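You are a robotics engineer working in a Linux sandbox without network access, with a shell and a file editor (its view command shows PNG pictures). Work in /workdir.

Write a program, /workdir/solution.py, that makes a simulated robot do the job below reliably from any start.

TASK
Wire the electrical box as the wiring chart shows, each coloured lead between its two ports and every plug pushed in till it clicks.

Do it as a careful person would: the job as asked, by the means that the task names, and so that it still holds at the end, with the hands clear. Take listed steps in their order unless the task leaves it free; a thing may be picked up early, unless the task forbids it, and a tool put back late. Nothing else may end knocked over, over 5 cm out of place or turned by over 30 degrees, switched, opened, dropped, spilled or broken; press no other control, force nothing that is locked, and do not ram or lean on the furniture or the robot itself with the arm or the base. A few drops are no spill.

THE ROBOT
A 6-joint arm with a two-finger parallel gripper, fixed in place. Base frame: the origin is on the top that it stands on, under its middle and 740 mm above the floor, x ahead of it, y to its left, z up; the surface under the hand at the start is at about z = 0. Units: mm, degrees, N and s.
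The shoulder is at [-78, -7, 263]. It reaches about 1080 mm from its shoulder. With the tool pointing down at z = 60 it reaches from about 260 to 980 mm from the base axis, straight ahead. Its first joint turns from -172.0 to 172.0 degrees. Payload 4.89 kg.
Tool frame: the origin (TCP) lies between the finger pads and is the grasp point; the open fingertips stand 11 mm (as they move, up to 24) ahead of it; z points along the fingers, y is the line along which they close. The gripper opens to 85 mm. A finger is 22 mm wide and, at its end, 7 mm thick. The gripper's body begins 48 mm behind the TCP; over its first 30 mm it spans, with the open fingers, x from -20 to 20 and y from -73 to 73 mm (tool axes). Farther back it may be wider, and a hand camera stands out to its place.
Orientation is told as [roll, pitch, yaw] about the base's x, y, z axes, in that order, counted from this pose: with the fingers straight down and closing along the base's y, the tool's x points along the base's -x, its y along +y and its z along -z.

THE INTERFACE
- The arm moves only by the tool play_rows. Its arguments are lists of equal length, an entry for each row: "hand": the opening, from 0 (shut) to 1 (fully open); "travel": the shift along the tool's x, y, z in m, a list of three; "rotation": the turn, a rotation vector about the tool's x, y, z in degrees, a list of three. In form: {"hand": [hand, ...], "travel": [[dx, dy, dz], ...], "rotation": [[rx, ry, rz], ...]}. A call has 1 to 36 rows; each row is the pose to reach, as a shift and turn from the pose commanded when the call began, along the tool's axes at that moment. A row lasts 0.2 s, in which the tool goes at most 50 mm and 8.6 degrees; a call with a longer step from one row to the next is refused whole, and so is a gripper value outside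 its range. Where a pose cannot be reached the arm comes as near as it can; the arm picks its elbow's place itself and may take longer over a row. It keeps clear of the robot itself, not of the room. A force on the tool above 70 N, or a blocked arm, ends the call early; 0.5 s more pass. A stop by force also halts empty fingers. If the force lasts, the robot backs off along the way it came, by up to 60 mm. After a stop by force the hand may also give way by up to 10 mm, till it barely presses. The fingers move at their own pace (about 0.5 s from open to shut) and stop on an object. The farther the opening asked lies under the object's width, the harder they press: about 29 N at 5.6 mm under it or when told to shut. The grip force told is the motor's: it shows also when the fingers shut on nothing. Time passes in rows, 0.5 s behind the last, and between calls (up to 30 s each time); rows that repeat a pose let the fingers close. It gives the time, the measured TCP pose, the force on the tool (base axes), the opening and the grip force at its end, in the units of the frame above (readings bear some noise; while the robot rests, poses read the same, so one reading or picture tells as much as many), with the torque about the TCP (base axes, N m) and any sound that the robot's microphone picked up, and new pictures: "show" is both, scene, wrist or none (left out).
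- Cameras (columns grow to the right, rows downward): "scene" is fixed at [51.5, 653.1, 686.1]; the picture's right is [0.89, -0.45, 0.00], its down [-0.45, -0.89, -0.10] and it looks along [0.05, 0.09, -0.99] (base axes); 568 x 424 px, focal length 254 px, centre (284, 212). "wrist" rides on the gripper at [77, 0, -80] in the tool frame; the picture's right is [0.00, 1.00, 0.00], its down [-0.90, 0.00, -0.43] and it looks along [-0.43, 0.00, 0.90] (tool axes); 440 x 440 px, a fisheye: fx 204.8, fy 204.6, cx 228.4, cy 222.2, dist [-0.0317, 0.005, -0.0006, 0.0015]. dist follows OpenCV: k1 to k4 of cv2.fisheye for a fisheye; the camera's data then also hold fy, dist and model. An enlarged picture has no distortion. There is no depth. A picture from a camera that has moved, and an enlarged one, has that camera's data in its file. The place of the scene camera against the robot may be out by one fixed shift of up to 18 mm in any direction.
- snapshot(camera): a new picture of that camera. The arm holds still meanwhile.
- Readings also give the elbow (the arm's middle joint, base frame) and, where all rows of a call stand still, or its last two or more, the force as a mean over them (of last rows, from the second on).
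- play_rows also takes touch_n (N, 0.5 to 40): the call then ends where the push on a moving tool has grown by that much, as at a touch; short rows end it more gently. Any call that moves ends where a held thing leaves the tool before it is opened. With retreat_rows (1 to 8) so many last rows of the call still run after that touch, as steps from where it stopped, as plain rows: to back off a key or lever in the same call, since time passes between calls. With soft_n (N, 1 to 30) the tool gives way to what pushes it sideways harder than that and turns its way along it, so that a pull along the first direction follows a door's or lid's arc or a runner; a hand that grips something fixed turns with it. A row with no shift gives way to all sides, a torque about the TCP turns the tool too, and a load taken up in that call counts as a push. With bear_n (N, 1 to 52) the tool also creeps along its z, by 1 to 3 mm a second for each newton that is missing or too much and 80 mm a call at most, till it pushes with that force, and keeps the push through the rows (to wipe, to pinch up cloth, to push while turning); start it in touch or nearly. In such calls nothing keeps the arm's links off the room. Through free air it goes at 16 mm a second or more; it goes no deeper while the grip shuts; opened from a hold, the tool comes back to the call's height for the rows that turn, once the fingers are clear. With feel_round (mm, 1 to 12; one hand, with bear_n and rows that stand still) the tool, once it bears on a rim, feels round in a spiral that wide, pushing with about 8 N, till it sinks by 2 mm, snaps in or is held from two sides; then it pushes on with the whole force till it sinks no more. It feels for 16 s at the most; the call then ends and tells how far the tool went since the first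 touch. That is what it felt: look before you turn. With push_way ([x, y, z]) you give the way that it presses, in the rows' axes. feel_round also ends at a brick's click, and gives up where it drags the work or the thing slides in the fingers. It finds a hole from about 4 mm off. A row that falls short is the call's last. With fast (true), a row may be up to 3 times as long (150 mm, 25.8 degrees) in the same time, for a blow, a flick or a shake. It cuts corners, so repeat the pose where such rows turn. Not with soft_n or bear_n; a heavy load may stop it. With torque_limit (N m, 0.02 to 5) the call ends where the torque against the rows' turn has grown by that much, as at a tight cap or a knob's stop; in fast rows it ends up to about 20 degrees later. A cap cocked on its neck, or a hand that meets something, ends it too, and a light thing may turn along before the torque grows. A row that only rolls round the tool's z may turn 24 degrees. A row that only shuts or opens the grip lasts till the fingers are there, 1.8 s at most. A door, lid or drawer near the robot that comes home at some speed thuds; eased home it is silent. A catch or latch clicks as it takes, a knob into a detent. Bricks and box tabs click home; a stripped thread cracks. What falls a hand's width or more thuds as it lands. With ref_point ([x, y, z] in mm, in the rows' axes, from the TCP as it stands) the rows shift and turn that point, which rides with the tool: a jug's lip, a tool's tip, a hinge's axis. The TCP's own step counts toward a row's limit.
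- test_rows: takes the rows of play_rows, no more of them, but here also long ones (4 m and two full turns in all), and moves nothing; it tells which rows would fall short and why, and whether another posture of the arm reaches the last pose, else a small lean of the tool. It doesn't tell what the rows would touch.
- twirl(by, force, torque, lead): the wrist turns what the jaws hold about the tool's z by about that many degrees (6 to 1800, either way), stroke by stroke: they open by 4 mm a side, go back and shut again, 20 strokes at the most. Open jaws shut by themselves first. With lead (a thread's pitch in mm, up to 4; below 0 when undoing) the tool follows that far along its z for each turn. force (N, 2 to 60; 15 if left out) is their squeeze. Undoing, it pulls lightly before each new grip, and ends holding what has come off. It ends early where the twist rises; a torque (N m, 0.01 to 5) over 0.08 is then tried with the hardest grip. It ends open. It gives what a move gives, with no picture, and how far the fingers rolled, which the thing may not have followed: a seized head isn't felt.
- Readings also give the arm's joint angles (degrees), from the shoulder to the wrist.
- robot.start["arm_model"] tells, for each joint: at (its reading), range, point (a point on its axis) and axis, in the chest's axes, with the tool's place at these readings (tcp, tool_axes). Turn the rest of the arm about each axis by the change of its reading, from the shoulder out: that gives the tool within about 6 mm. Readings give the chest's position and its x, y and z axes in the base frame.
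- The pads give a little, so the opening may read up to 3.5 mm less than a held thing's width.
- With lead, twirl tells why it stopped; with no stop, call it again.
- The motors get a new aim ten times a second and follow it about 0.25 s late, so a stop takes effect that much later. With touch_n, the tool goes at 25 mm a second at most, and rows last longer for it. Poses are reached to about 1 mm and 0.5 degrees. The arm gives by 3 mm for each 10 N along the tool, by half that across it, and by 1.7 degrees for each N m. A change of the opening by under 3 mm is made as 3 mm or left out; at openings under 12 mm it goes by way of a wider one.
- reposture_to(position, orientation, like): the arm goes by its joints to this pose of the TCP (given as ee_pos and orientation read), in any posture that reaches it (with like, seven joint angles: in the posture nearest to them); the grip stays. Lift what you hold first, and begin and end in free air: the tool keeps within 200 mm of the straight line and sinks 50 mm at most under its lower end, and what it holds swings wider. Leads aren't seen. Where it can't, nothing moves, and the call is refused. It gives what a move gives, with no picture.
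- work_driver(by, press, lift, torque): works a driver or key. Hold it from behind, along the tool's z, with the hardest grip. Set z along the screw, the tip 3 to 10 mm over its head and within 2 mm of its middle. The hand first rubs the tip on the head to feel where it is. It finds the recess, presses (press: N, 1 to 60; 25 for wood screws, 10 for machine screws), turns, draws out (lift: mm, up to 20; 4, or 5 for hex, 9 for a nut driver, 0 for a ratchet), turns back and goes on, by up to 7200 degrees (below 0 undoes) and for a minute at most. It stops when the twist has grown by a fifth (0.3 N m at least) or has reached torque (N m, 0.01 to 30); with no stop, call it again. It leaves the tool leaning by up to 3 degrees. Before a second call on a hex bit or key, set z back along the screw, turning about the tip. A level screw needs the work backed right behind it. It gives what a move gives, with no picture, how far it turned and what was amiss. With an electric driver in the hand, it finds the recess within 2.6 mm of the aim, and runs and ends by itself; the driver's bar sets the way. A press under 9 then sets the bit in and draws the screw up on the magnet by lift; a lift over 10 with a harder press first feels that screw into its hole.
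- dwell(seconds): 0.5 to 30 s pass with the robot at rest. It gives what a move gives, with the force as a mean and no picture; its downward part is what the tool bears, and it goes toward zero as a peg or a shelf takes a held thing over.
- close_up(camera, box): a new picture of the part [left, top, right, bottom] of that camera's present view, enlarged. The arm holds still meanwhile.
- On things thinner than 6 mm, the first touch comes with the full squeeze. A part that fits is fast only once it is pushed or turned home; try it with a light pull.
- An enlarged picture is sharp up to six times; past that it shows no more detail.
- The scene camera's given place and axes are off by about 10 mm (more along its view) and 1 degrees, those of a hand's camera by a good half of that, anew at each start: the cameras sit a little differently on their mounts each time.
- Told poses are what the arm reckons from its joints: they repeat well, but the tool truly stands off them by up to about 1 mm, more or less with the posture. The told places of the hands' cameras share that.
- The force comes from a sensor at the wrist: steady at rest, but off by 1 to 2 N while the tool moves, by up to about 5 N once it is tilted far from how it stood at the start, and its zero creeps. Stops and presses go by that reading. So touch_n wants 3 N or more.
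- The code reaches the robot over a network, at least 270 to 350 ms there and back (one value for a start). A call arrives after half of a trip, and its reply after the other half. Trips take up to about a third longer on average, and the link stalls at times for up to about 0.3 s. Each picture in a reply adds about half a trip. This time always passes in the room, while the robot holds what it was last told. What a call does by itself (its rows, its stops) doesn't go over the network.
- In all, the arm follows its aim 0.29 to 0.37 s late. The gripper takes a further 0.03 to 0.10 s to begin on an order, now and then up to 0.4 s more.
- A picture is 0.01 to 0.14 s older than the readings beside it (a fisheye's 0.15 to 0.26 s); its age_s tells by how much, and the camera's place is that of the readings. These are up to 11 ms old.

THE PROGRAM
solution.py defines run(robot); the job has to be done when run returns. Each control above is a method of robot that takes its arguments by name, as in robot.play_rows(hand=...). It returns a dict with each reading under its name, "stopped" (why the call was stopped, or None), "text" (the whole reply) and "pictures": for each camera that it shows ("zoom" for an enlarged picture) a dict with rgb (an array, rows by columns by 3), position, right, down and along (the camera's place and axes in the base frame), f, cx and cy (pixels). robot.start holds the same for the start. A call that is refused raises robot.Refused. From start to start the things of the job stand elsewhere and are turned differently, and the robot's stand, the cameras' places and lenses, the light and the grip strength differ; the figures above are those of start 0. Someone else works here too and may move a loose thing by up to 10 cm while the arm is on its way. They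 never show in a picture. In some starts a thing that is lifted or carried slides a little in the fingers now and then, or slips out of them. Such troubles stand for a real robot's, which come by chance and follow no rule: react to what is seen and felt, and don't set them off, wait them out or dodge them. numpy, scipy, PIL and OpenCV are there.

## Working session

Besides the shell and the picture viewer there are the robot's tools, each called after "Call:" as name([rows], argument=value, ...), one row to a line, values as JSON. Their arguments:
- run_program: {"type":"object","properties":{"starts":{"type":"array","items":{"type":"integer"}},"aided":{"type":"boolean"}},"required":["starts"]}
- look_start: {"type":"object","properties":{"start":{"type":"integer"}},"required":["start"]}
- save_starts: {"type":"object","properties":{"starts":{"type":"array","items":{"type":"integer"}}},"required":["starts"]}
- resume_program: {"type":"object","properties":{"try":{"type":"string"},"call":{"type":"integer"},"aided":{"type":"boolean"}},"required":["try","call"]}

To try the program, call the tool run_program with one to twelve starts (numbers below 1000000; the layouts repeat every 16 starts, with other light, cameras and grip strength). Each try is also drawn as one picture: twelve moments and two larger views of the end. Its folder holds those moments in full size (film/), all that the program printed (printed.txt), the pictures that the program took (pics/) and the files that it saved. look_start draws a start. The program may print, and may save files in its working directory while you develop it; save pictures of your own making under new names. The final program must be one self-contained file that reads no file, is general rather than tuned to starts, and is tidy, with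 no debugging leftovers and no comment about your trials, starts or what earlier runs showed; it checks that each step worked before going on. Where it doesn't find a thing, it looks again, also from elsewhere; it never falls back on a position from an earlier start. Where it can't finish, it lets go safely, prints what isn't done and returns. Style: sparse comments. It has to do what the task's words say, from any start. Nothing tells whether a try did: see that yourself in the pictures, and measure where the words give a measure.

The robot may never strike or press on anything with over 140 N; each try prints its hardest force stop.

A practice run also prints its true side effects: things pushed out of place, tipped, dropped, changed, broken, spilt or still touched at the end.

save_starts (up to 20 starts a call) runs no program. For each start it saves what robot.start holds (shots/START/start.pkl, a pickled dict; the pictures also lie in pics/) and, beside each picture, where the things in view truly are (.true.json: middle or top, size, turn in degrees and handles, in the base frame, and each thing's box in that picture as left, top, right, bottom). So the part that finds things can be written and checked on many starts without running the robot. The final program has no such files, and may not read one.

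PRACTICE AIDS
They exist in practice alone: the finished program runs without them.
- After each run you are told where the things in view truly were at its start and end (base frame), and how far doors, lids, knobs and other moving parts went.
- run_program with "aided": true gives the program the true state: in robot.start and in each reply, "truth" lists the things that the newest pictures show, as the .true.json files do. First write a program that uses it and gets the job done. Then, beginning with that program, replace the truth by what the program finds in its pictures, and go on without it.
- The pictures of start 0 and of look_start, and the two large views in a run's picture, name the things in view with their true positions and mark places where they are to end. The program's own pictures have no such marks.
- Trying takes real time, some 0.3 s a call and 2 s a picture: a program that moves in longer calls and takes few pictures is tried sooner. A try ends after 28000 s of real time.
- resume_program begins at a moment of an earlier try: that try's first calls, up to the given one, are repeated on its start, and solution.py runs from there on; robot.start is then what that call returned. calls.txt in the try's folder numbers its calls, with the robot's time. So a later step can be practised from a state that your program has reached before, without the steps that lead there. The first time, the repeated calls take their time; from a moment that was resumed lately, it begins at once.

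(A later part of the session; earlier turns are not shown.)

View /workdir/v/m_scene0.png

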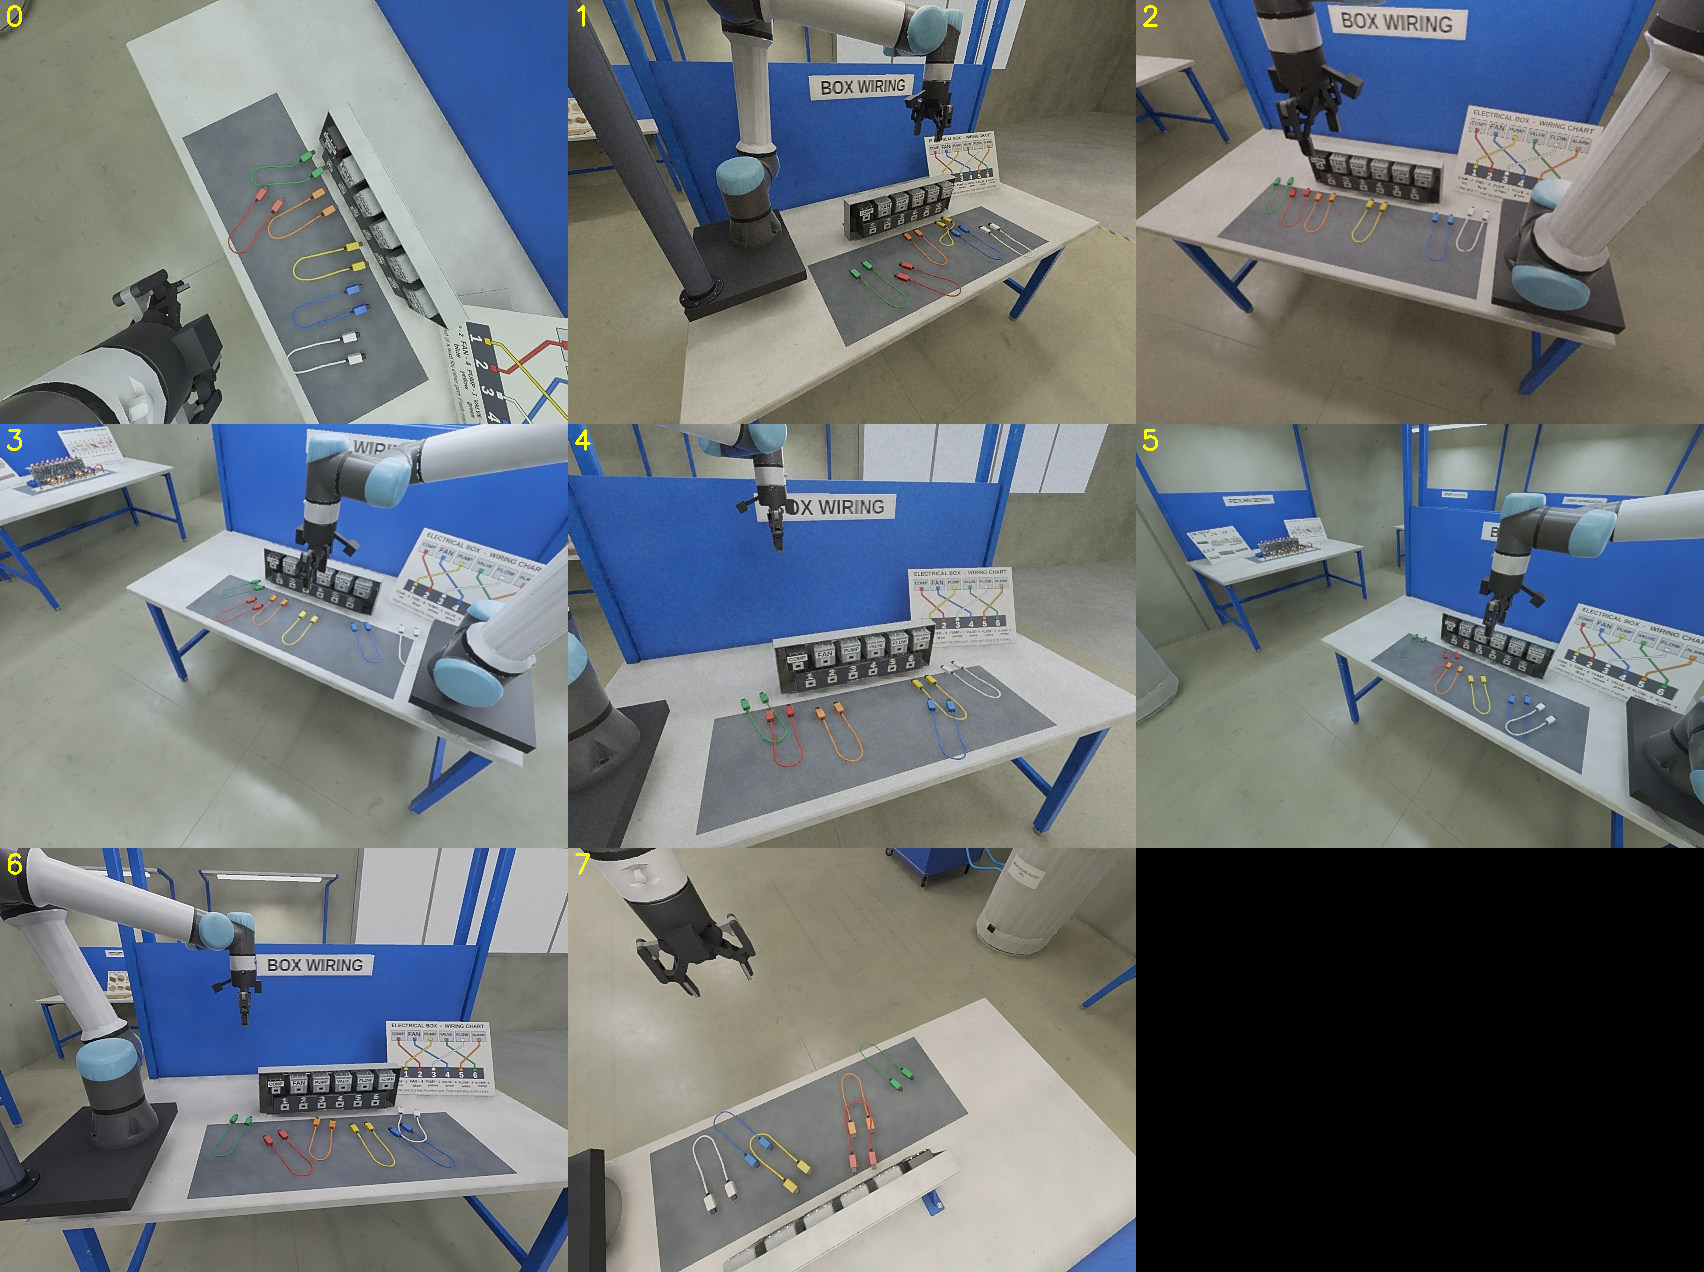

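View /workdir/v/m_scene1.png

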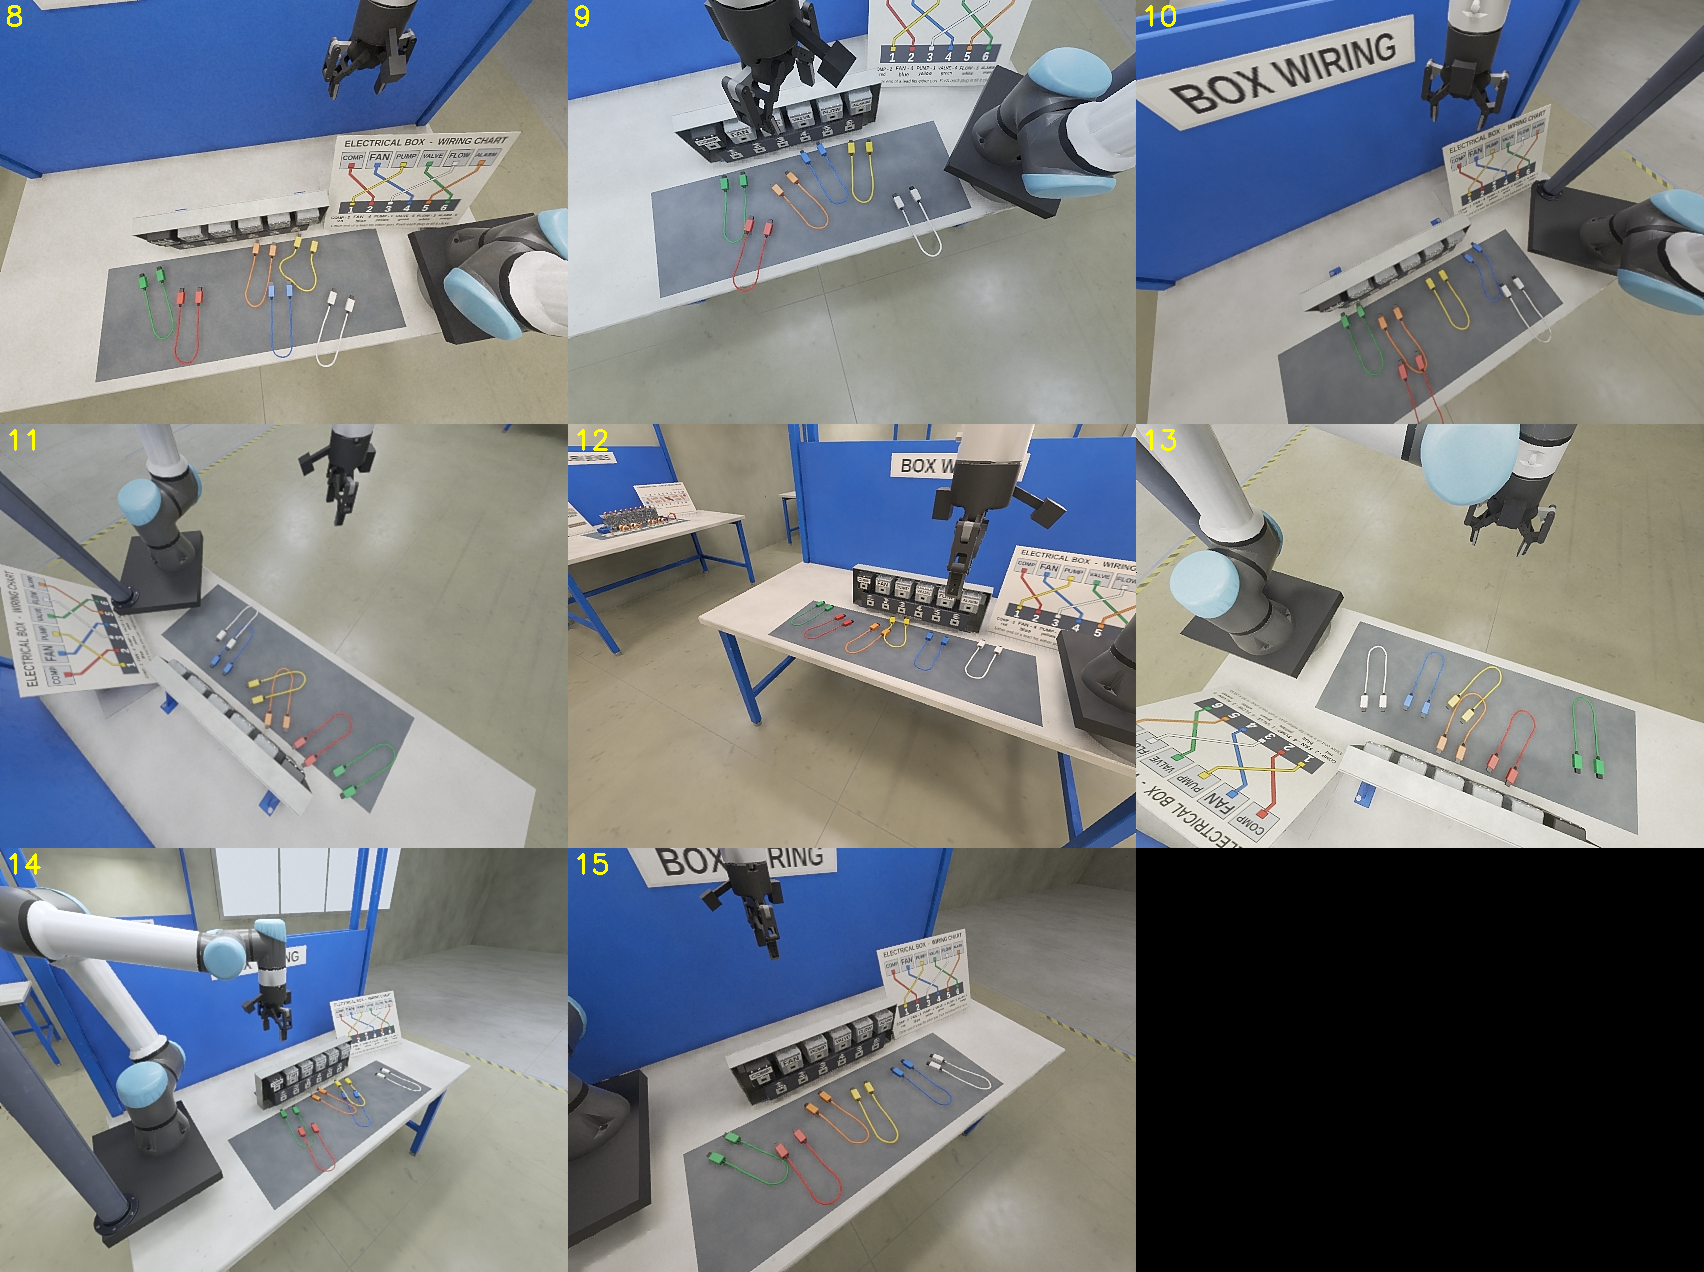

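View /workdir/v/m_wrist0.png

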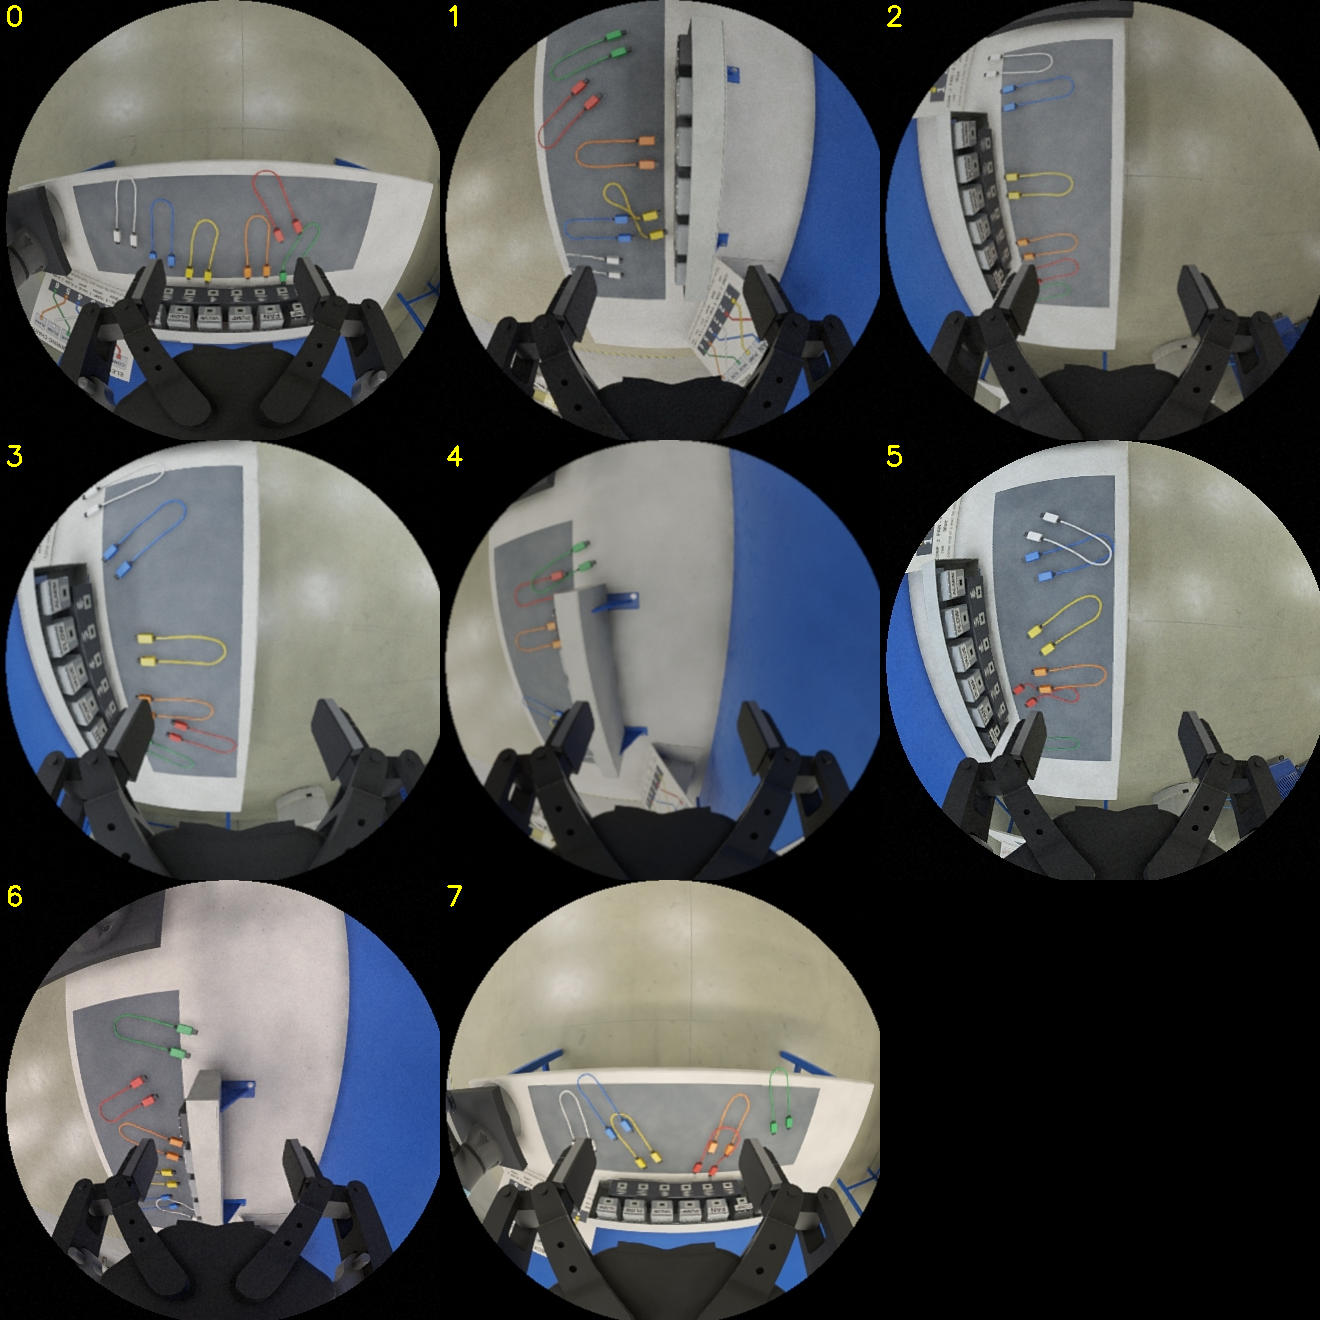

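View /workdir/v/m_wrist1.png

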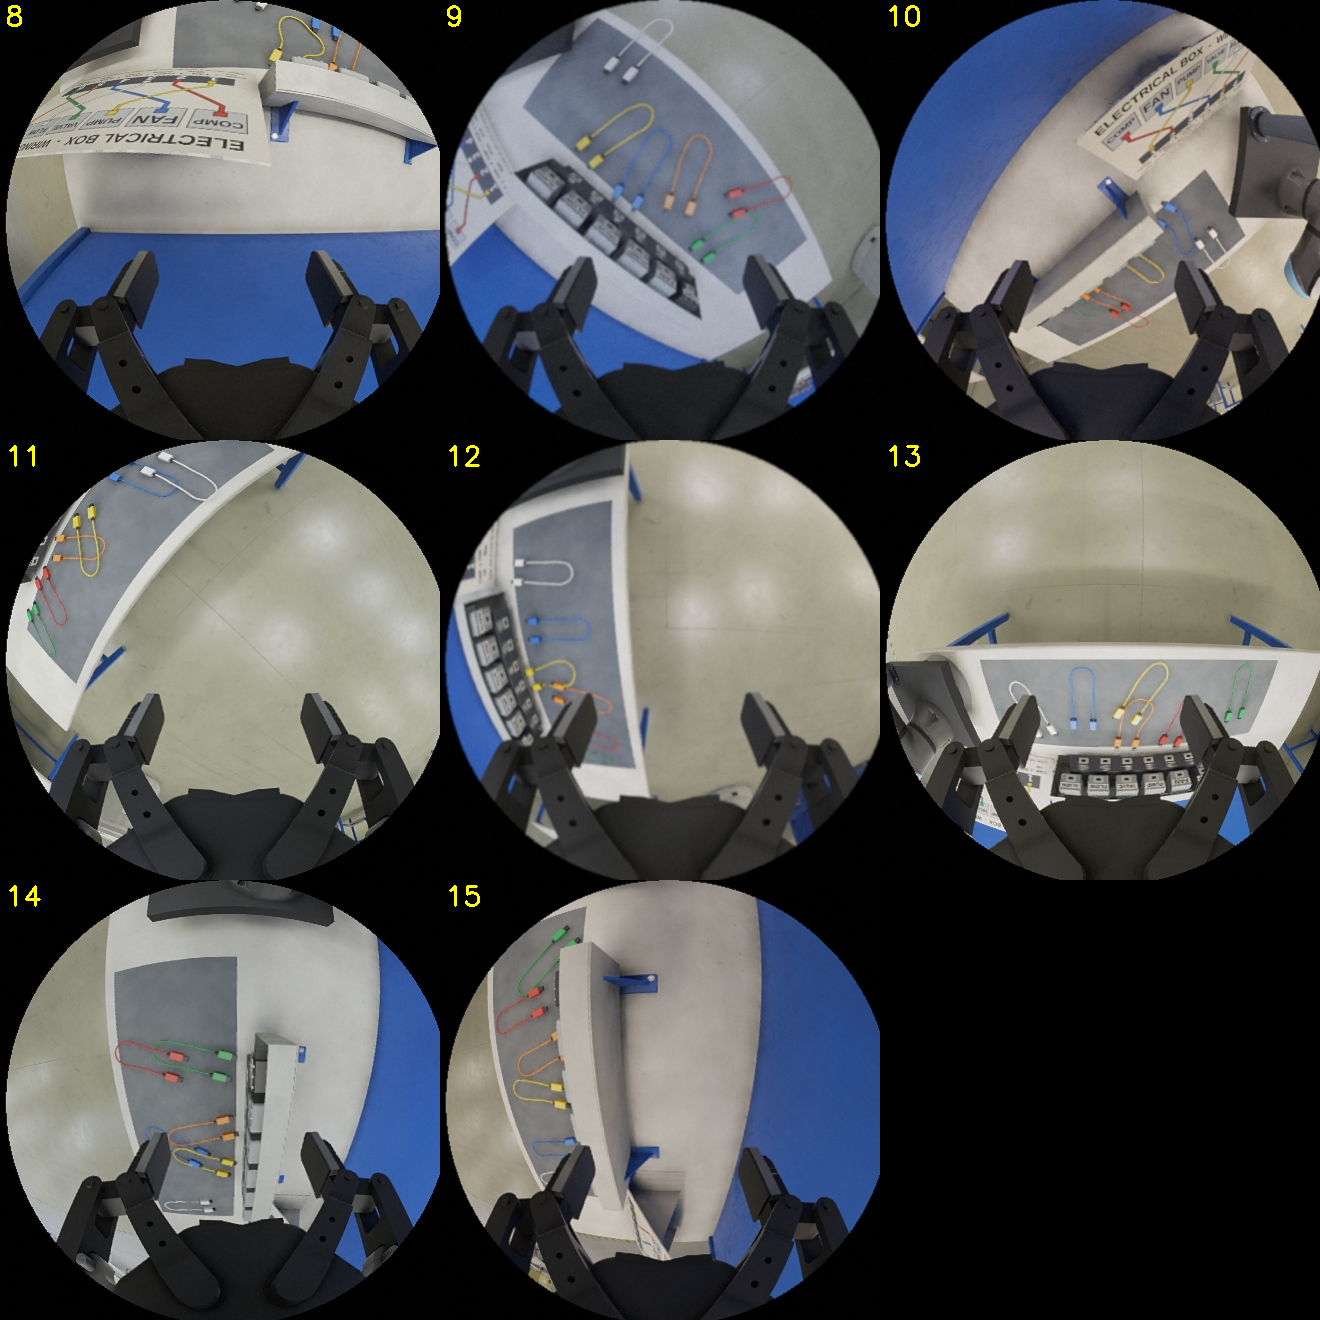

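```bash
cd /workdir && python3 -c "
import json
for i in range(16):
    d={}
    for c in ['scene','wrist']:
        for t in json.load(open(f'shots/{i}/pics/000_{c}.true.json'))['things']:
            d[(t['name'],tuple(t['centre']))]=t
    print(i, '; '.join(f\"{k[0]} {[int(x) for x in k[1]]} {int(t.get('yaw',0))}/{t.get('tilt')}\" for k,t in d.items() if 'lead' not in k[0]))
"
```

```text
0 green plug [192, 818, 7] -82/90; green plug [199, 766, 7] -82/90; red plug [38, 783, 7] -62/90; red plug [63, 737, 7] -62/90; orange plug [174, 715, 7] -86/90; orange plug [178, 663, 7] -86/90; yellow plug [189, 553, 7] -102/90; yellow plug [179, 502, 7] -101/90; blue plug [138, 457, 7] -98/90; blue plug [131, 406, 7] -98/90
1 green plug [299, -204, 7] 15/90; green plug [349, -191, 7] 15/90; red plug [419, -281, 7] 37/90; red plug [461, -250, 7] 37/90; orange plug [559, -131, 7] -1/90; orange plug [611, -132, 7] -1/90; yellow plug [728, -128, 7] 15/90; yellow plug [778, -115, 7] 15/90; blue plug [738, -197, 7] 3/91; blue plug [790, -194, 7] 3/90
2 green plug [997, -206, 7] -163/90; green plug [947, -221, 7] -163/90; red plug [896, -162, 7] -162/90; red plug [847, -178, 7] -162/90; orange plug [791, -167, 7] -168/90; orange plug [740, -177, 7] -168/90; yellow plug [593, -178, 7] 180/90; yellow plug [541, -178, 7] 180/90; blue plug [354, -173, 7] -176/90; blue plug [302, -177, 7] -176/90
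3 green plug [872, -206, 7] 144/90; green plug [830, -175, 7] 144/90; red plug [811, -84, 7] 155/90; red plug [764, -62, 7] 155/90; orange plug [738, -144, 7] 178/90; orange plug [686, -142, 7] 178/90; yellow plug [587, -113, 7] 178/90; yellow plug [535, -111, 7] 178/90; blue plug [392, -146, 7] -145/90; blue plug [349, -176, 7] -145/90
4 green plug [306, 177, 7] 16/90; green plug [356, 191, 7] 16/90; red plug [369, 113, 7] 3/90; red plug [421, 115, 7] 3/90; orange plug [496, 80, 7] 7/90; orange plug [548, 87, 7] 7/90; yellow plug [805, 115, 7] 7/90; yellow plug [856, 121, 7] 7/90; blue plug [797, 21, 7] -22/90; blue plug [845, 1, 7] -22/90
5 red plug [810, -143, 7] -145/90; red plug [767, -173, 7] -145/90; orange plug [760, -93, 7] -173/90; orange plug [709, -99, 7] -173/90; yellow plug [649, -71, 7] -147/90; yellow plug [605, -99, 7] -147/90; blue plug [477, -65, 7] -170/90; blue plug [428, -94, 7] -170/90; white plug [378, -89, 7] 157/89; white plug [337, -52, 7] 153/90
6 green plug [318, 167, 7] -19/90; green plug [367, 150, 7] -19/90; red plug [425, 46, 7] 26/90; red plug [472, 68, 7] 26/90; orange plug [592, 123, 7] -19/90; orange plug [641, 106, 7] -19/90; yellow plug [704, 78, 7] 6/90; yellow plug [755, 84, 7] 6/90; blue plug [825, 47, 7] 23/90; blue plug [873, 67, 7] 23/90
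7 green plug [21, 925, 7] -73/90; green plug [36, 875, 7] -73/90; red plug [188, 712, 7] -108/90; red plug [172, 663, 7] -108/90; orange plug [107, 749, 7] -103/90; orange plug [96, 698, 7] -103/90; yellow plug [128, 547, 7] -61/90; yellow plug [154, 501, 7] -61/90; blue plug [27, 473, 7] -61/90; blue plug [52, 428, 7] -61/90
8 green plug [147, 909, 7] -75/90; green plug [160, 859, 7] -75/90; red plug [87, 797, 7] -96/90; red plug [82, 745, 7] -96/90; orange plug [195, 566, 7] -106/90; orange plug [180, 516, 7] -106/90; yellow plug [195, 435, 7] -115/90; yellow plug [173, 387, 7] -115/90; blue plug [66, 537, 7] -97/90; blue plug [60, 485, 7] -97/90
9 green plug [662, 422, 7] -139/90; green plug [623, 388, 7] -139/90; red plug [534, 485, 7] -162/90; red plug [484, 469, 7] -162/90; orange plug [525, 368, 7] -107/90; orange plug [509, 319, 7] -107/90; yellow plug [407, 155, 7] -148/90; yellow plug [363, 127, 7] -148/90; blue plug [509, 247, 7] -121/90; blue plug [482, 202, 7] -121/90
10 green plug [509, -713, 7] 140/90; green plug [470, -679, 7] 140/90; red plug [571, -503, 7] 131/90; red plug [537, -463, 7] 131/90; orange plug [478, -601, 7] 136/90; orange plug [440, -565, 7] 136/90; yellow plug [327, -493, 7] 138/90; yellow plug [288, -459, 7] 138/90; blue plug [208, -388, 7] 153/90; blue plug [161, -365, 7] 153/90
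11 green plug [533, -809, 7] 108/90; green plug [516, -760, 7] 108/90; red plug [444, -726, 7] 114/90; red plug [423, -679, 7] 114/90; orange plug [396, -624, 7] 164/90; orange plug [343, -608, 7] 165/90; yellow plug [313, -544, 7] 99/89; yellow plug [304, -492, 7] 100/89; blue plug [225, -433, 7] 142/90; blue plug [183, -401, 7] 144/90
12 green plug [965, -177, 7] 167/90; green plug [915, -165, 7] 167/90; red plug [840, -123, 7] 153/90; red plug [794, -99, 7] 153/90; orange plug [695, -120, 7] 163/90; orange plug [646, -105, 7] 163/90; yellow plug [654, -192, 7] -167/90; yellow plug [603, -203, 7] -167/90; blue plug [504, -150, 7] 176/90; blue plug [452, -147, 7] 176/90
13 green plug [93, 925, 7] -84/90; green plug [98, 874, 7] -84/90; red plug [184, 722, 7] -106/90; red plug [170, 672, 7] -106/90; orange plug [178, 591, 7] -95/90; orange plug [173, 539, 7] -95/90; yellow plug [83, 583, 7] -117/90; yellow plug [59, 537, 7] -117/90; blue plug [104, 472, 7] -92/90; blue plug [102, 420, 7] -92/90
14 green plug [456, -70, 7] -15/90; green plug [507, -84, 7] -15/90; red plug [457, -179, 7] -18/88; red plug [507, -196, 7] -18/90; orange plug [617, -77, 7] 16/90; orange plug [667, -64, 7] 16/90; yellow plug [761, -67, 7] -18/90; yellow plug [811, -83, 7] -18/90; blue plug [725, -139, 7] -31/90; blue plug [771, -165, 7] -30/90
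15 green plug [245, -154, 7] 37/90; green plug [287, -123, 7] 37/90; red plug [379, -218, 7] 11/90; red plug [430, -208, 7] 11/90; orange plug [488, -155, 7] 21/90; orange plug [536, -138, 7] 17/90; yellow plug [615, -179, 7] -9/90; yellow plug [661, -180, 7] -11/90; blue plug [771, -180, 7] 13/90; blue plug [821, -172, 7] 10/90
```

```bash
cd /workdir && cat > lib.py <<'E'
import numpy as np, cv2, pickle, math
from scipy.spatial.transform import Rotation as Rot
R0 = np.diag([-1.0, 1.0, -1.0])
def rot_of(o): return Rot.from_euler('xyz', o, degrees=True).as_matrix() @ R0
def ori_of(R): return Rot.from_matrix(R @ R0).as_euler('xyz', degrees=True)
def tool_rot(head, tilt):
    return Rot.from_euler('ZY', [head, -tilt], degrees=True).as_matrix() @ R0
class Arm:
    def __init__(s, robot):
        s.r = robot; s.last = robot.start; s.hand = robot.start['grip_width']/85.0; s.hand=min(1,s.hand); s.n=0
    @property
    def p(s): return np.array(s.last['ee_pos'], float)
    @property
    def R(s): return rot_of(s.last['orientation'])
    def go(s, p, R=None, hand=None, step=45, astep=8, hold=0, **kw):
        if hand is not None: s.hand = hand
        while True:
            p0, Ra = s.p, s.R
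            if R is None: R = Ra
            d = Ra.T @ (np.array(p, float) - p0)
            rv = Rot.from_matrix(Ra.T @ R).as_rotvec(degrees=True)
            n = int(max(1, math.ceil(np.linalg.norm(d)/step), math.ceil(np.linalg.norm(rv)/astep)))
            m = min(n, 36-hold)
            fr = [(i+1)/n for i in range(m)] + [m/n]*hold
            s.last = s.r.play_rows(hand=[s.hand]*len(fr), travel=[list(d*f/1000) for f in fr], rotation=[list(rv*f) for f in fr], **kw)
            if m == n or s.last['stopped']: return s.last
    def save(s, rep, name):
        pickle.dump({k:v for k,v in rep.items()}, open(name+'.pkl','wb'))
def project(c, P):
    P = np.asarray(P, float) - c['position']
    x, y, z = P @ c['right'], P @ c['down'], P @ c['along']
    if c.get('model') == 'fisheye':
        r = np.hypot(x, y) + 1e-9
        t = np.arctan2(r, z); k = c['dist']; t2 = t*t
        td = t*(1+t2*(k[0]+t2*(k[1]+t2*(k[2]+t2*k[3]))))
        return np.stack([c['cx']+c['f']*td*x/r, c['cy']+c['fy']*td*y/r], -1)
    return np.stack([c['cx']+c['f']*x/z, c['cy']+c.get('fy',c['f'])*y/z], -1)
def rays(c, uv):
    uv = np.asarray(uv, float)
    x = (uv[...,0]-c['cx'])/c['f']; y = (uv[...,1]-c['cy'])/c.get('fy', c['f'])
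    z = np.ones_like(x)
    if c.get('model') == 'fisheye':
        td = np.hypot(x, y)+1e-9; t = td.copy(); k = c['dist']
        for _ in range(8):
            t2=t*t; t = td/(1+t2*(k[0]+t2*(k[1]+t2*(k[2]+t2*k[3]))))
        x, y, z = x/td*np.sin(t), y/td*np.sin(t), np.cos(t)
    d = x[...,None]*c['right']+y[...,None]*c['down']+z[...,None]*c['along']
    return d/np.linalg.norm(d,axis=-1,keepdims=True)
def on_z(c, uv, z):
    d = rays(c, uv); return c['position'] + d*((z-c['position'][2])/d[...,2])[...,None]
def tri(obs):
    A=np.zeros((3,3)); b=np.zeros(3)
    for c,uv in obs:
        d=rays(c,uv); M=np.eye(3)-np.outer(d,d); A+=M; b+=M@c['position']
    return np.linalg.solve(A,b)
E
python3 - <<'E'
import sys; sys.path.insert(0,'/workdir')
from lib import *
s=pickle.load(open('/workdir/shots/6/start.pkl','rb'))
c=s['pictures']['scene']
for n,uv in dict(boxL=(261,262),boxR=(402,258),matFL=(187,350),matFR=(517,323),matBL=(207,277),matBR=(457,263),chartL=(392,248),chartR=(494,241),wall=(300,224),tableF=(300,358)).items():
    print(n,on_z(c,uv,0).round())
E
cat > solution.py <<'E'
import sys; sys.path.insert(0,'/workdir')
import os
print(os.getcwd())
E
cat lib.py >> solution.py
cat >> solution.py <<'E'
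def run(robot):
    print(os.getcwd(), os.path.exists('/workdir/lib.py'), os.cpu_count())
    a = Arm(robot)
    def shot(name, cam='wrist', box=None):
        r = robot.snapshot(camera=cam) if box is None else robot.close_up(camera=cam, box=box)
        a.save(r, name); print(name, r['text'])
    shot('g0','scene',[200,90,300,190])
    shot('ch0','scene',[375,160,505,260])
    shot('bx0','scene',[250,200,410,280])
    r=a.go([620,0,250], tool_rot(90,0)); print(r['text'])
    shot('w1'); 
    r=a.go([620,60,120], tool_rot(90,30)); print(r['text'])
    shot('w2'); shot('w2z',box=[110,110,340,340])
    r=a.go([550,100,60], tool_rot(90,30),hand=0.3); print(r['text'])
    shot('w3'); shot('w3z',box=[150,150,310,310]); shot('s3','scene')
    r=a.go([700,100,100], tool_rot(90,30),hand=0.3); print(r['text'])
    shot('w4'); shot('w4z',box=[150,150,310,310])
E
```

```text
boxL [403. 227.   0.]
boxR [931. 201.   0.]
matFL [ 221. -134.    0.]
matFR [1075. -135.    0.]
matBL [221. 154.   0.]
matBR [1114.  149.    0.]
chartL [929. 276.   0.]
chartR [1384.  289.    0.]
wall [597. 539.   0.]
tableF [ 484. -182.    0.]
```

Call:
run_program(starts=[6], aided=true)

```text
start 6: the program ran to its end; ended at 15 s after 15 calls; force stops 0; side effects: none; picture: runs/003_start6/film.png
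truly, at the start (base frame, mm): green lead middle [309.0, 60.0, 3.0]; green plug middle [318.0, 167.0, 7.0], turned -19.0 degrees; green plug middle [367.0, 150.0, 7.0], turned -19.0 degrees; red lead middle [494.0, -37.0, 3.0]; red plug middle [425.0, 46.0, 7.0], turned 26.0 degrees; red plug middle [472.0, 68.0, 7.0], turned 26.0 degrees; orange lead middle [582.0, 17.0, 3.0]; orange plug middle [592.0, 123.0, 7.0], turned -19.0 degrees; orange plug middle [641.0, 106.0, 7.0], turned -19.0 degrees; yellow lead middle [741.0, -22.0, 3.0]; yellow plug middle [704.0, 78.0, 7.0], turned 6.0 degrees; yellow plug middle [755.0, 84.0, 7.0], turned 6.0 degrees; blue lead middle [889.0, -39.0, 3.0]; blue plug middle [825.0, 47.0, 7.0], turned 23.0 degrees; blue plug middle [873.0, 67.0, 7.0], turned 23.0 degrees; white lead middle [888.0, 58.0, 4.0]
truly, at the end (base frame, mm): green lead middle [309.0, 60.0, 3.0]; green plug middle [318.0, 167.0, 7.0], turned -19.0 degrees; green plug middle [367.0, 150.0, 7.0], turned -19.0 degrees; red lead middle [494.0, -37.0, 3.0]; red plug middle [425.0, 46.0, 7.0], turned 26.0 degrees; red plug middle [472.0, 68.0, 7.0], turned 26.0 degrees; orange lead middle [582.0, 17.0, 3.0]; orange plug middle [592.0, 123.0, 7.0], turned -19.0 degrees; orange plug middle [641.0, 106.0, 7.0], turned -19.0 degrees; yellow lead middle [741.0, -22.0, 3.0]; yellow plug middle [704.0, 78.0, 7.0], turned 6.0 degrees; yellow plug middle [755.0, 84.0, 7.0], turned 6.0 degrees; blue lead middle [889.0, -39.0, 3.0]; blue plug middle [825.0, 47.0, 7.0], turned 23.0 degrees; blue plug middle [873.0, 67.0, 7.0], turned 23.0 degrees; white lead middle [888.0, 58.0, 4.0]
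/workdir/runs/003_start6
/workdir/runs/003_start6 True 2
g0 4.24 times; it has an f, cx and cy of its own
ch0 4.24 times; it has an f, cx and cy of its own
bx0 3.55 times; it has an f, cx and cy of its own
time: 4.9
ee_pos: [620.2, -0.5, 249.9]
orientation: [0.2, -0.2, 90.1]
ft_force: [-0.7, -0.3, 0.3]
torque: [0.03, -0.11, 0.0]
grip_width: 85.2
gripper_force: 0.1
joint angles: [-13.9, 13.4, 0.0, 104.6, 117.8, 89.9, -104.1]
elbow: [157.1, -17.0, 676.1]
joints allow a turn about the tool's z of: [270.0, -70.0]
chest position: [0.0, 0.0, 262.9]
chest axes: [[1.0, -0.0001, 0.0], [0.0001, 1.0, 0.0], [0.0, 0.0, 1.0]]
w1 taken
time: 7.5
ee_pos: [620.3, 59.8, 119.8]
orientation: [-0.2, -29.8, 90.0]
ft_force: [0.4, -0.6, 0.4]
torque: [0.04, 0.07, 0.07]
grip_width: 85.2
gripper_force: 0.1
joint angles: [-20.0, 26.5, 0.0, 112.2, 127.9, 62.0, -112.6]
elbow: [241.3, -58.1, 643.0]
joints allow a turn about the tool's z of: [280.0, -60.0]
chest position: [0.0, 0.0, 262.9]
chest axes: [[1.0, 0.0, 0.0], [0.0, 1.0, 0.0], [0.0, 0.0, 1.0]]
w2 taken
w2z 1.43 times; it has an f, cx and cy of its own
time: 10.3
ee_pos: [549.9, 100.7, 60.5]
orientation: [-0.3, -29.9, 90.0]
ft_force: [1.4, -0.2, 0.6]
torque: [-0.03, 0.19, 0.12]
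grip_width: 26.0
gripper_force: 0.1
joint angles: [-18.3, 27.8, 0.0, 125.9, 143.8, 61.6, -110.7]
elbow: [250.0, -55.2, 639.0]
joints allow a turn about the tool's z of: [280.0, -60.0]
chest position: [0.0, 0.0, 262.9]
chest axes: [[1.0, 0.0, 0.0], [0.0, 1.0, 0.0], [0.0, 0.0, 1.0]]
w3 taken
w3z 2.40 times; it has an f, cx and cy of its own
s3 taken
time: 14.0
ee_pos: [700.7, 100.5, 99.3]
orientation: [0.3, -30.3, 90.1]
ft_force: [0.9, -0.6, 0.6]
torque: [0.02, 0.13, 0.08]
grip_width: 26.0
gripper_force: 0.0
joint angles: [-14.0, 36.9, 0.0, 98.7, 127.1, 60.8, -106.3]
elbow: [309.1, -55.0, 603.0]
joints allow a turn about the tool's z of: [280.0, -70.0]
chest position: [0.0, 0.0, 262.9]
chest axes: [[1.0, 0.0, 0.0], [0.0, 1.0, 0.0], [0.0, 0.0, 1.0]]
w4 taken
w4z 2.40 times; it has an f, cx and cy of its own
```

```bash
cd /workdir && ls -R runs/003_start6; cat runs/003_start6/calls.txt; cat > tile.py <<'E'
import sys, cv2, numpy as np
out=sys.argv[1]; cols=int(sys.argv[2]); sc=float(sys.argv[3])
ims=[]
for f in sys.argv[4:]:
    im=cv2.imread(f); im=cv2.resize(im,None,fx=sc,fy=sc,interpolation=cv2.INTER_CUBIC if sc>1 else cv2.INTER_AREA)
    cv2.putText(im,f.split('/')[-1][:-4],(3,14),0,0.5,(0,255,255),1); ims.append(im)
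H=max(i.shape[0] for i in ims);W=max(i.shape[1] for i in ims)
ims=[cv2.copyMakeBorder(i,0,H-i.shape[0],0,W-i.shape[1],0) for i in ims]
while len(ims)%cols: ims.append(ims[0]*0)
cv2.imwrite(out,np.vstack([np.hstack(ims[i:i+cols]) for i in range(0,len(ims),cols)]))
E
python3 tile.py v/t.png 3 1 $(ls runs/003_start6/pics/*.png | grep -v /000_)
```

```text
runs/003_start6:
bx0.pkl
calls.txt
ch0.pkl
film
film.png
g0.pkl
pics
printed.txt
s3.pkl
solution.py
w1.pkl
w2.pkl
w2z.pkl
w3.pkl
w3z.pkl
w4.pkl
w4z.pkl

runs/003_start6/film:
00_0s.png
01_0s.png
02_5s.png
03_5s.png
04_5s.png
05_11s.png
06_11s.png
07_12s.png
08_12s.png
09_12s.png
10_15s.png
11_15s.png

runs/003_start6/pics:
000_scene.json
000_scene.png
000_wrist.json
000_wrist.png
001_zoom.json
001_zoom.png
002_zoom.json
002_zoom.png
003_zoom.json
003_zoom.png
005_wrist.json
005_wrist.png
008_wrist.json
008_wrist.png
009_zoom.json
009_zoom.png
011_wrist.json
011_wrist.png
013_zoom.json
013_zoom.png
014_scene.json
014_scene.png
016_wrist.json
016_wrist.png
017_zoom.json
017_zoom.png
1 0.2 s close_up
2 0.8 s close_up
3 1.3 s close_up
4 4.9 s play_rows
5 5.4 s snapshot
6 7.5 s play_rows
7 7.9 s snapshot
8 8.4 s close_up
9 10.3 s play_rows
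10 10.7 s snapshot
11 11.3 s close_up
12 11.9 s snapshot
13 14.0 s play_rows
14 14.3 s snapshot
15 14.9 s close_up
```

View /workdir/v/t.png

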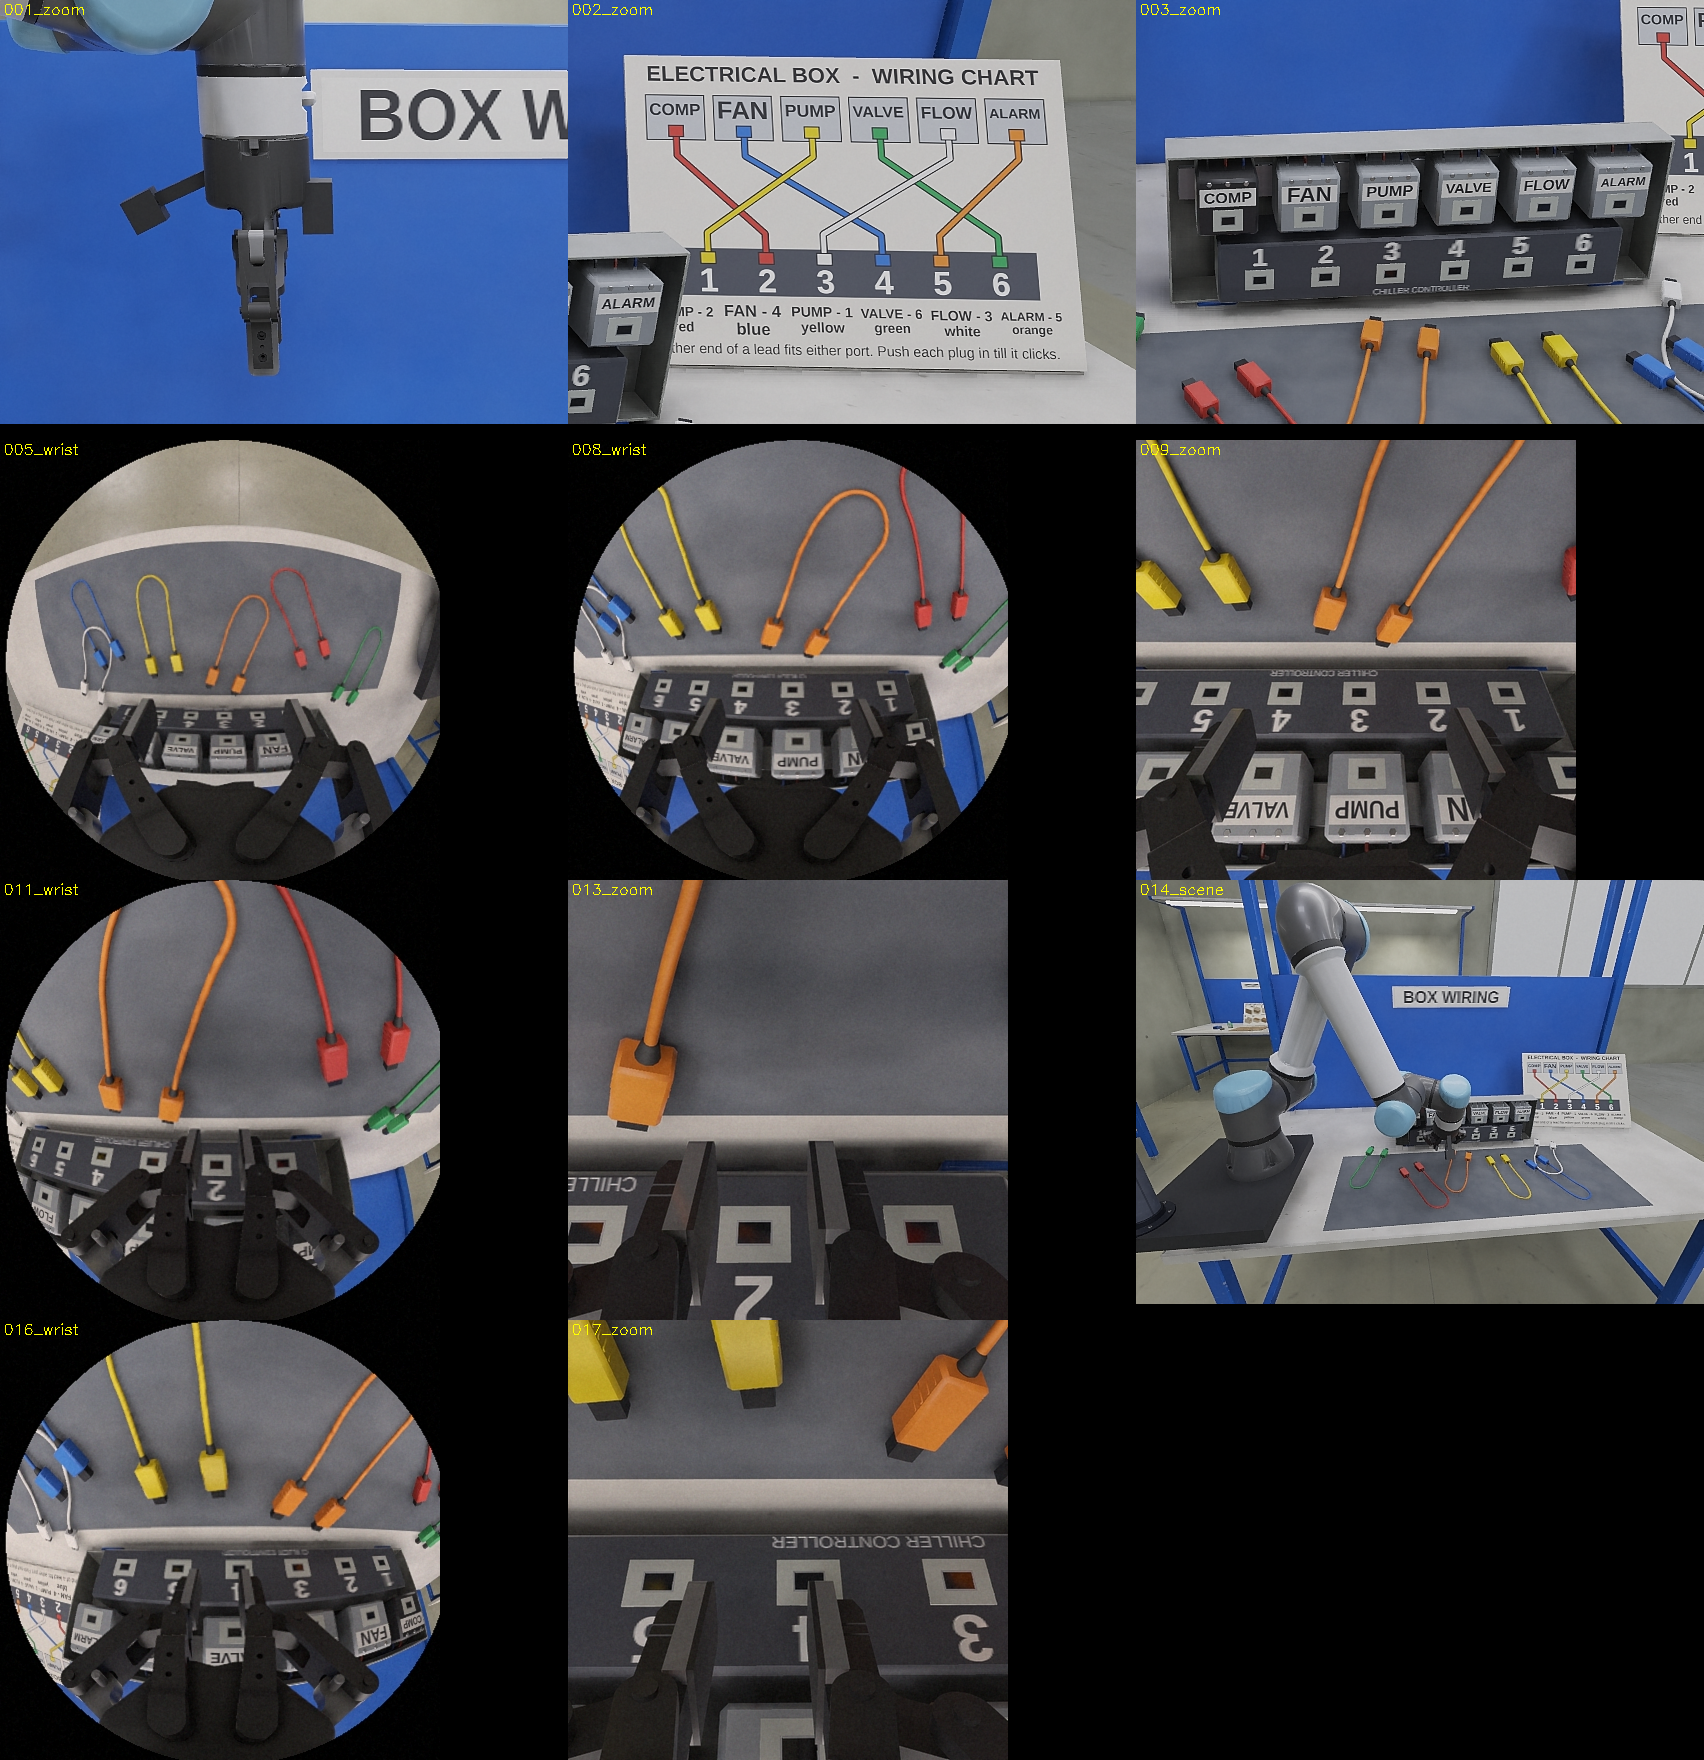

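```bash
cd /workdir && cat > m1.py <<'E'
from lib import *
def L(n,d='runs/003_start6'):
    r=pickle.load(open(f'{d}/{n}.pkl','rb')); return list(r['pictures'].values())[0]
w2z,w3z,w4z,bx,g0,w2,w4=[L(n) for n in 'w2z w3z w4z bx0 g0 w2 w4'.split()]
print({k:v for k,v in w3z.items() if k!='rgb'})
print('p3',tri([(w2z,(1360-1136,692-440)),(w3z,(584-568,1235-880)),(w4z,(958-568,1582-1320))]))
print('p2',tri([(w2z,(1434-1136,692-440)),(w3z,(755-568,1233-880))]))
print('p1',tri([(w2z,(1506-1136,692-440)),(w3z,(921-568,1232-880))]))
print('p5',tri([(w2z,(1211-1136,693-440)),(w4z,(658-568,1583-1320))]))
print('valve',tri([(w2z,(1262-1136,773-440)),(w4,(233,1632-1320))]))
# hand in the plane through the TCP
s=pickle.load(open('shots/6/start.pkl','rb')); p=np.array(s['ee_pos']); R=rot_of(s['orientation'])
for n,uv in dict(tip=(262,376),cam1=(120,205),cam2=(140,236),cam3=(172,218),cam4=(153,187),blk1=(333,179),blk2=(333,234),blk3=(303,234),bodyL=(205,200),bodyR=(308,150),whL=(198,100),whR=(304,100),j3=(270,30),neckL=(236,220),neckR=(282,220)).items():
    d=rays(g0,uv); t=(p[1]-g0['position'][1])/d[1]; print(n,(R.T@(g0['position']+t*d-p)).round())
def ortho(c,O,U,V,w,h,s):
    u,v=np.meshgrid(np.arange(int(w*s))/s,np.arange(int(h*s))/s)
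    P=np.array(O)+u[...,None]*np.array(U)+v[...,None]*np.array(V)
    m=project(c,P).astype(np.float32)
    return cv2.remap(c['rgb'],m[...,0],m[...,1],cv2.INTER_CUBIC)[:,:,::-1]
E
python3 m1.py; python3 tile.py v/t.png 1 2.5 runs/003_start6/pics/003_zoom.png
```

```text
{'position': array([550.1,  -3.8,  90.5]), 'right': array([-1.0e+00,  1.0e-04, -2.2e-03]), 'down': array([-0.0017,  0.5674,  0.8234]), 'along': array([ 0.0014,  0.8234, -0.5674]), 'f': 492.3, 'cx': 214.9, 'cy': 195.7, 'age_s': 0.225}
p3 [625.35068853 184.06637419  34.21474048]
p2 [560.78423383 183.37437597  33.88651684]
p1 [497.18348701 186.06011803  32.50905009]
p5 [753.06167386 183.28565263  35.06523097]
valve [696.55823011 185.03580673  99.35337179]
tip [ 8. -0. 19.]
cam1 [ 102.   -0. -110.]
cam2 [ 90.  -0. -88.]
cam3 [  66.   -0. -100.]
cam4 [  77.   -0. -122.]
blk1 [ -51.    0. -126.]
blk2 [-50.   0. -87.]
blk3 [-28.   0. -87.]
bodyL [  41.   -0. -113.]
bodyR [ -34.    0. -146.]
whL [  41.   -0. -180.]
whR [ -32.    0. -180.]
j3 [ -11.    0. -225.]
neckL [ 20.  -0. -98.]
neckR [-13.   0. -98.]
```

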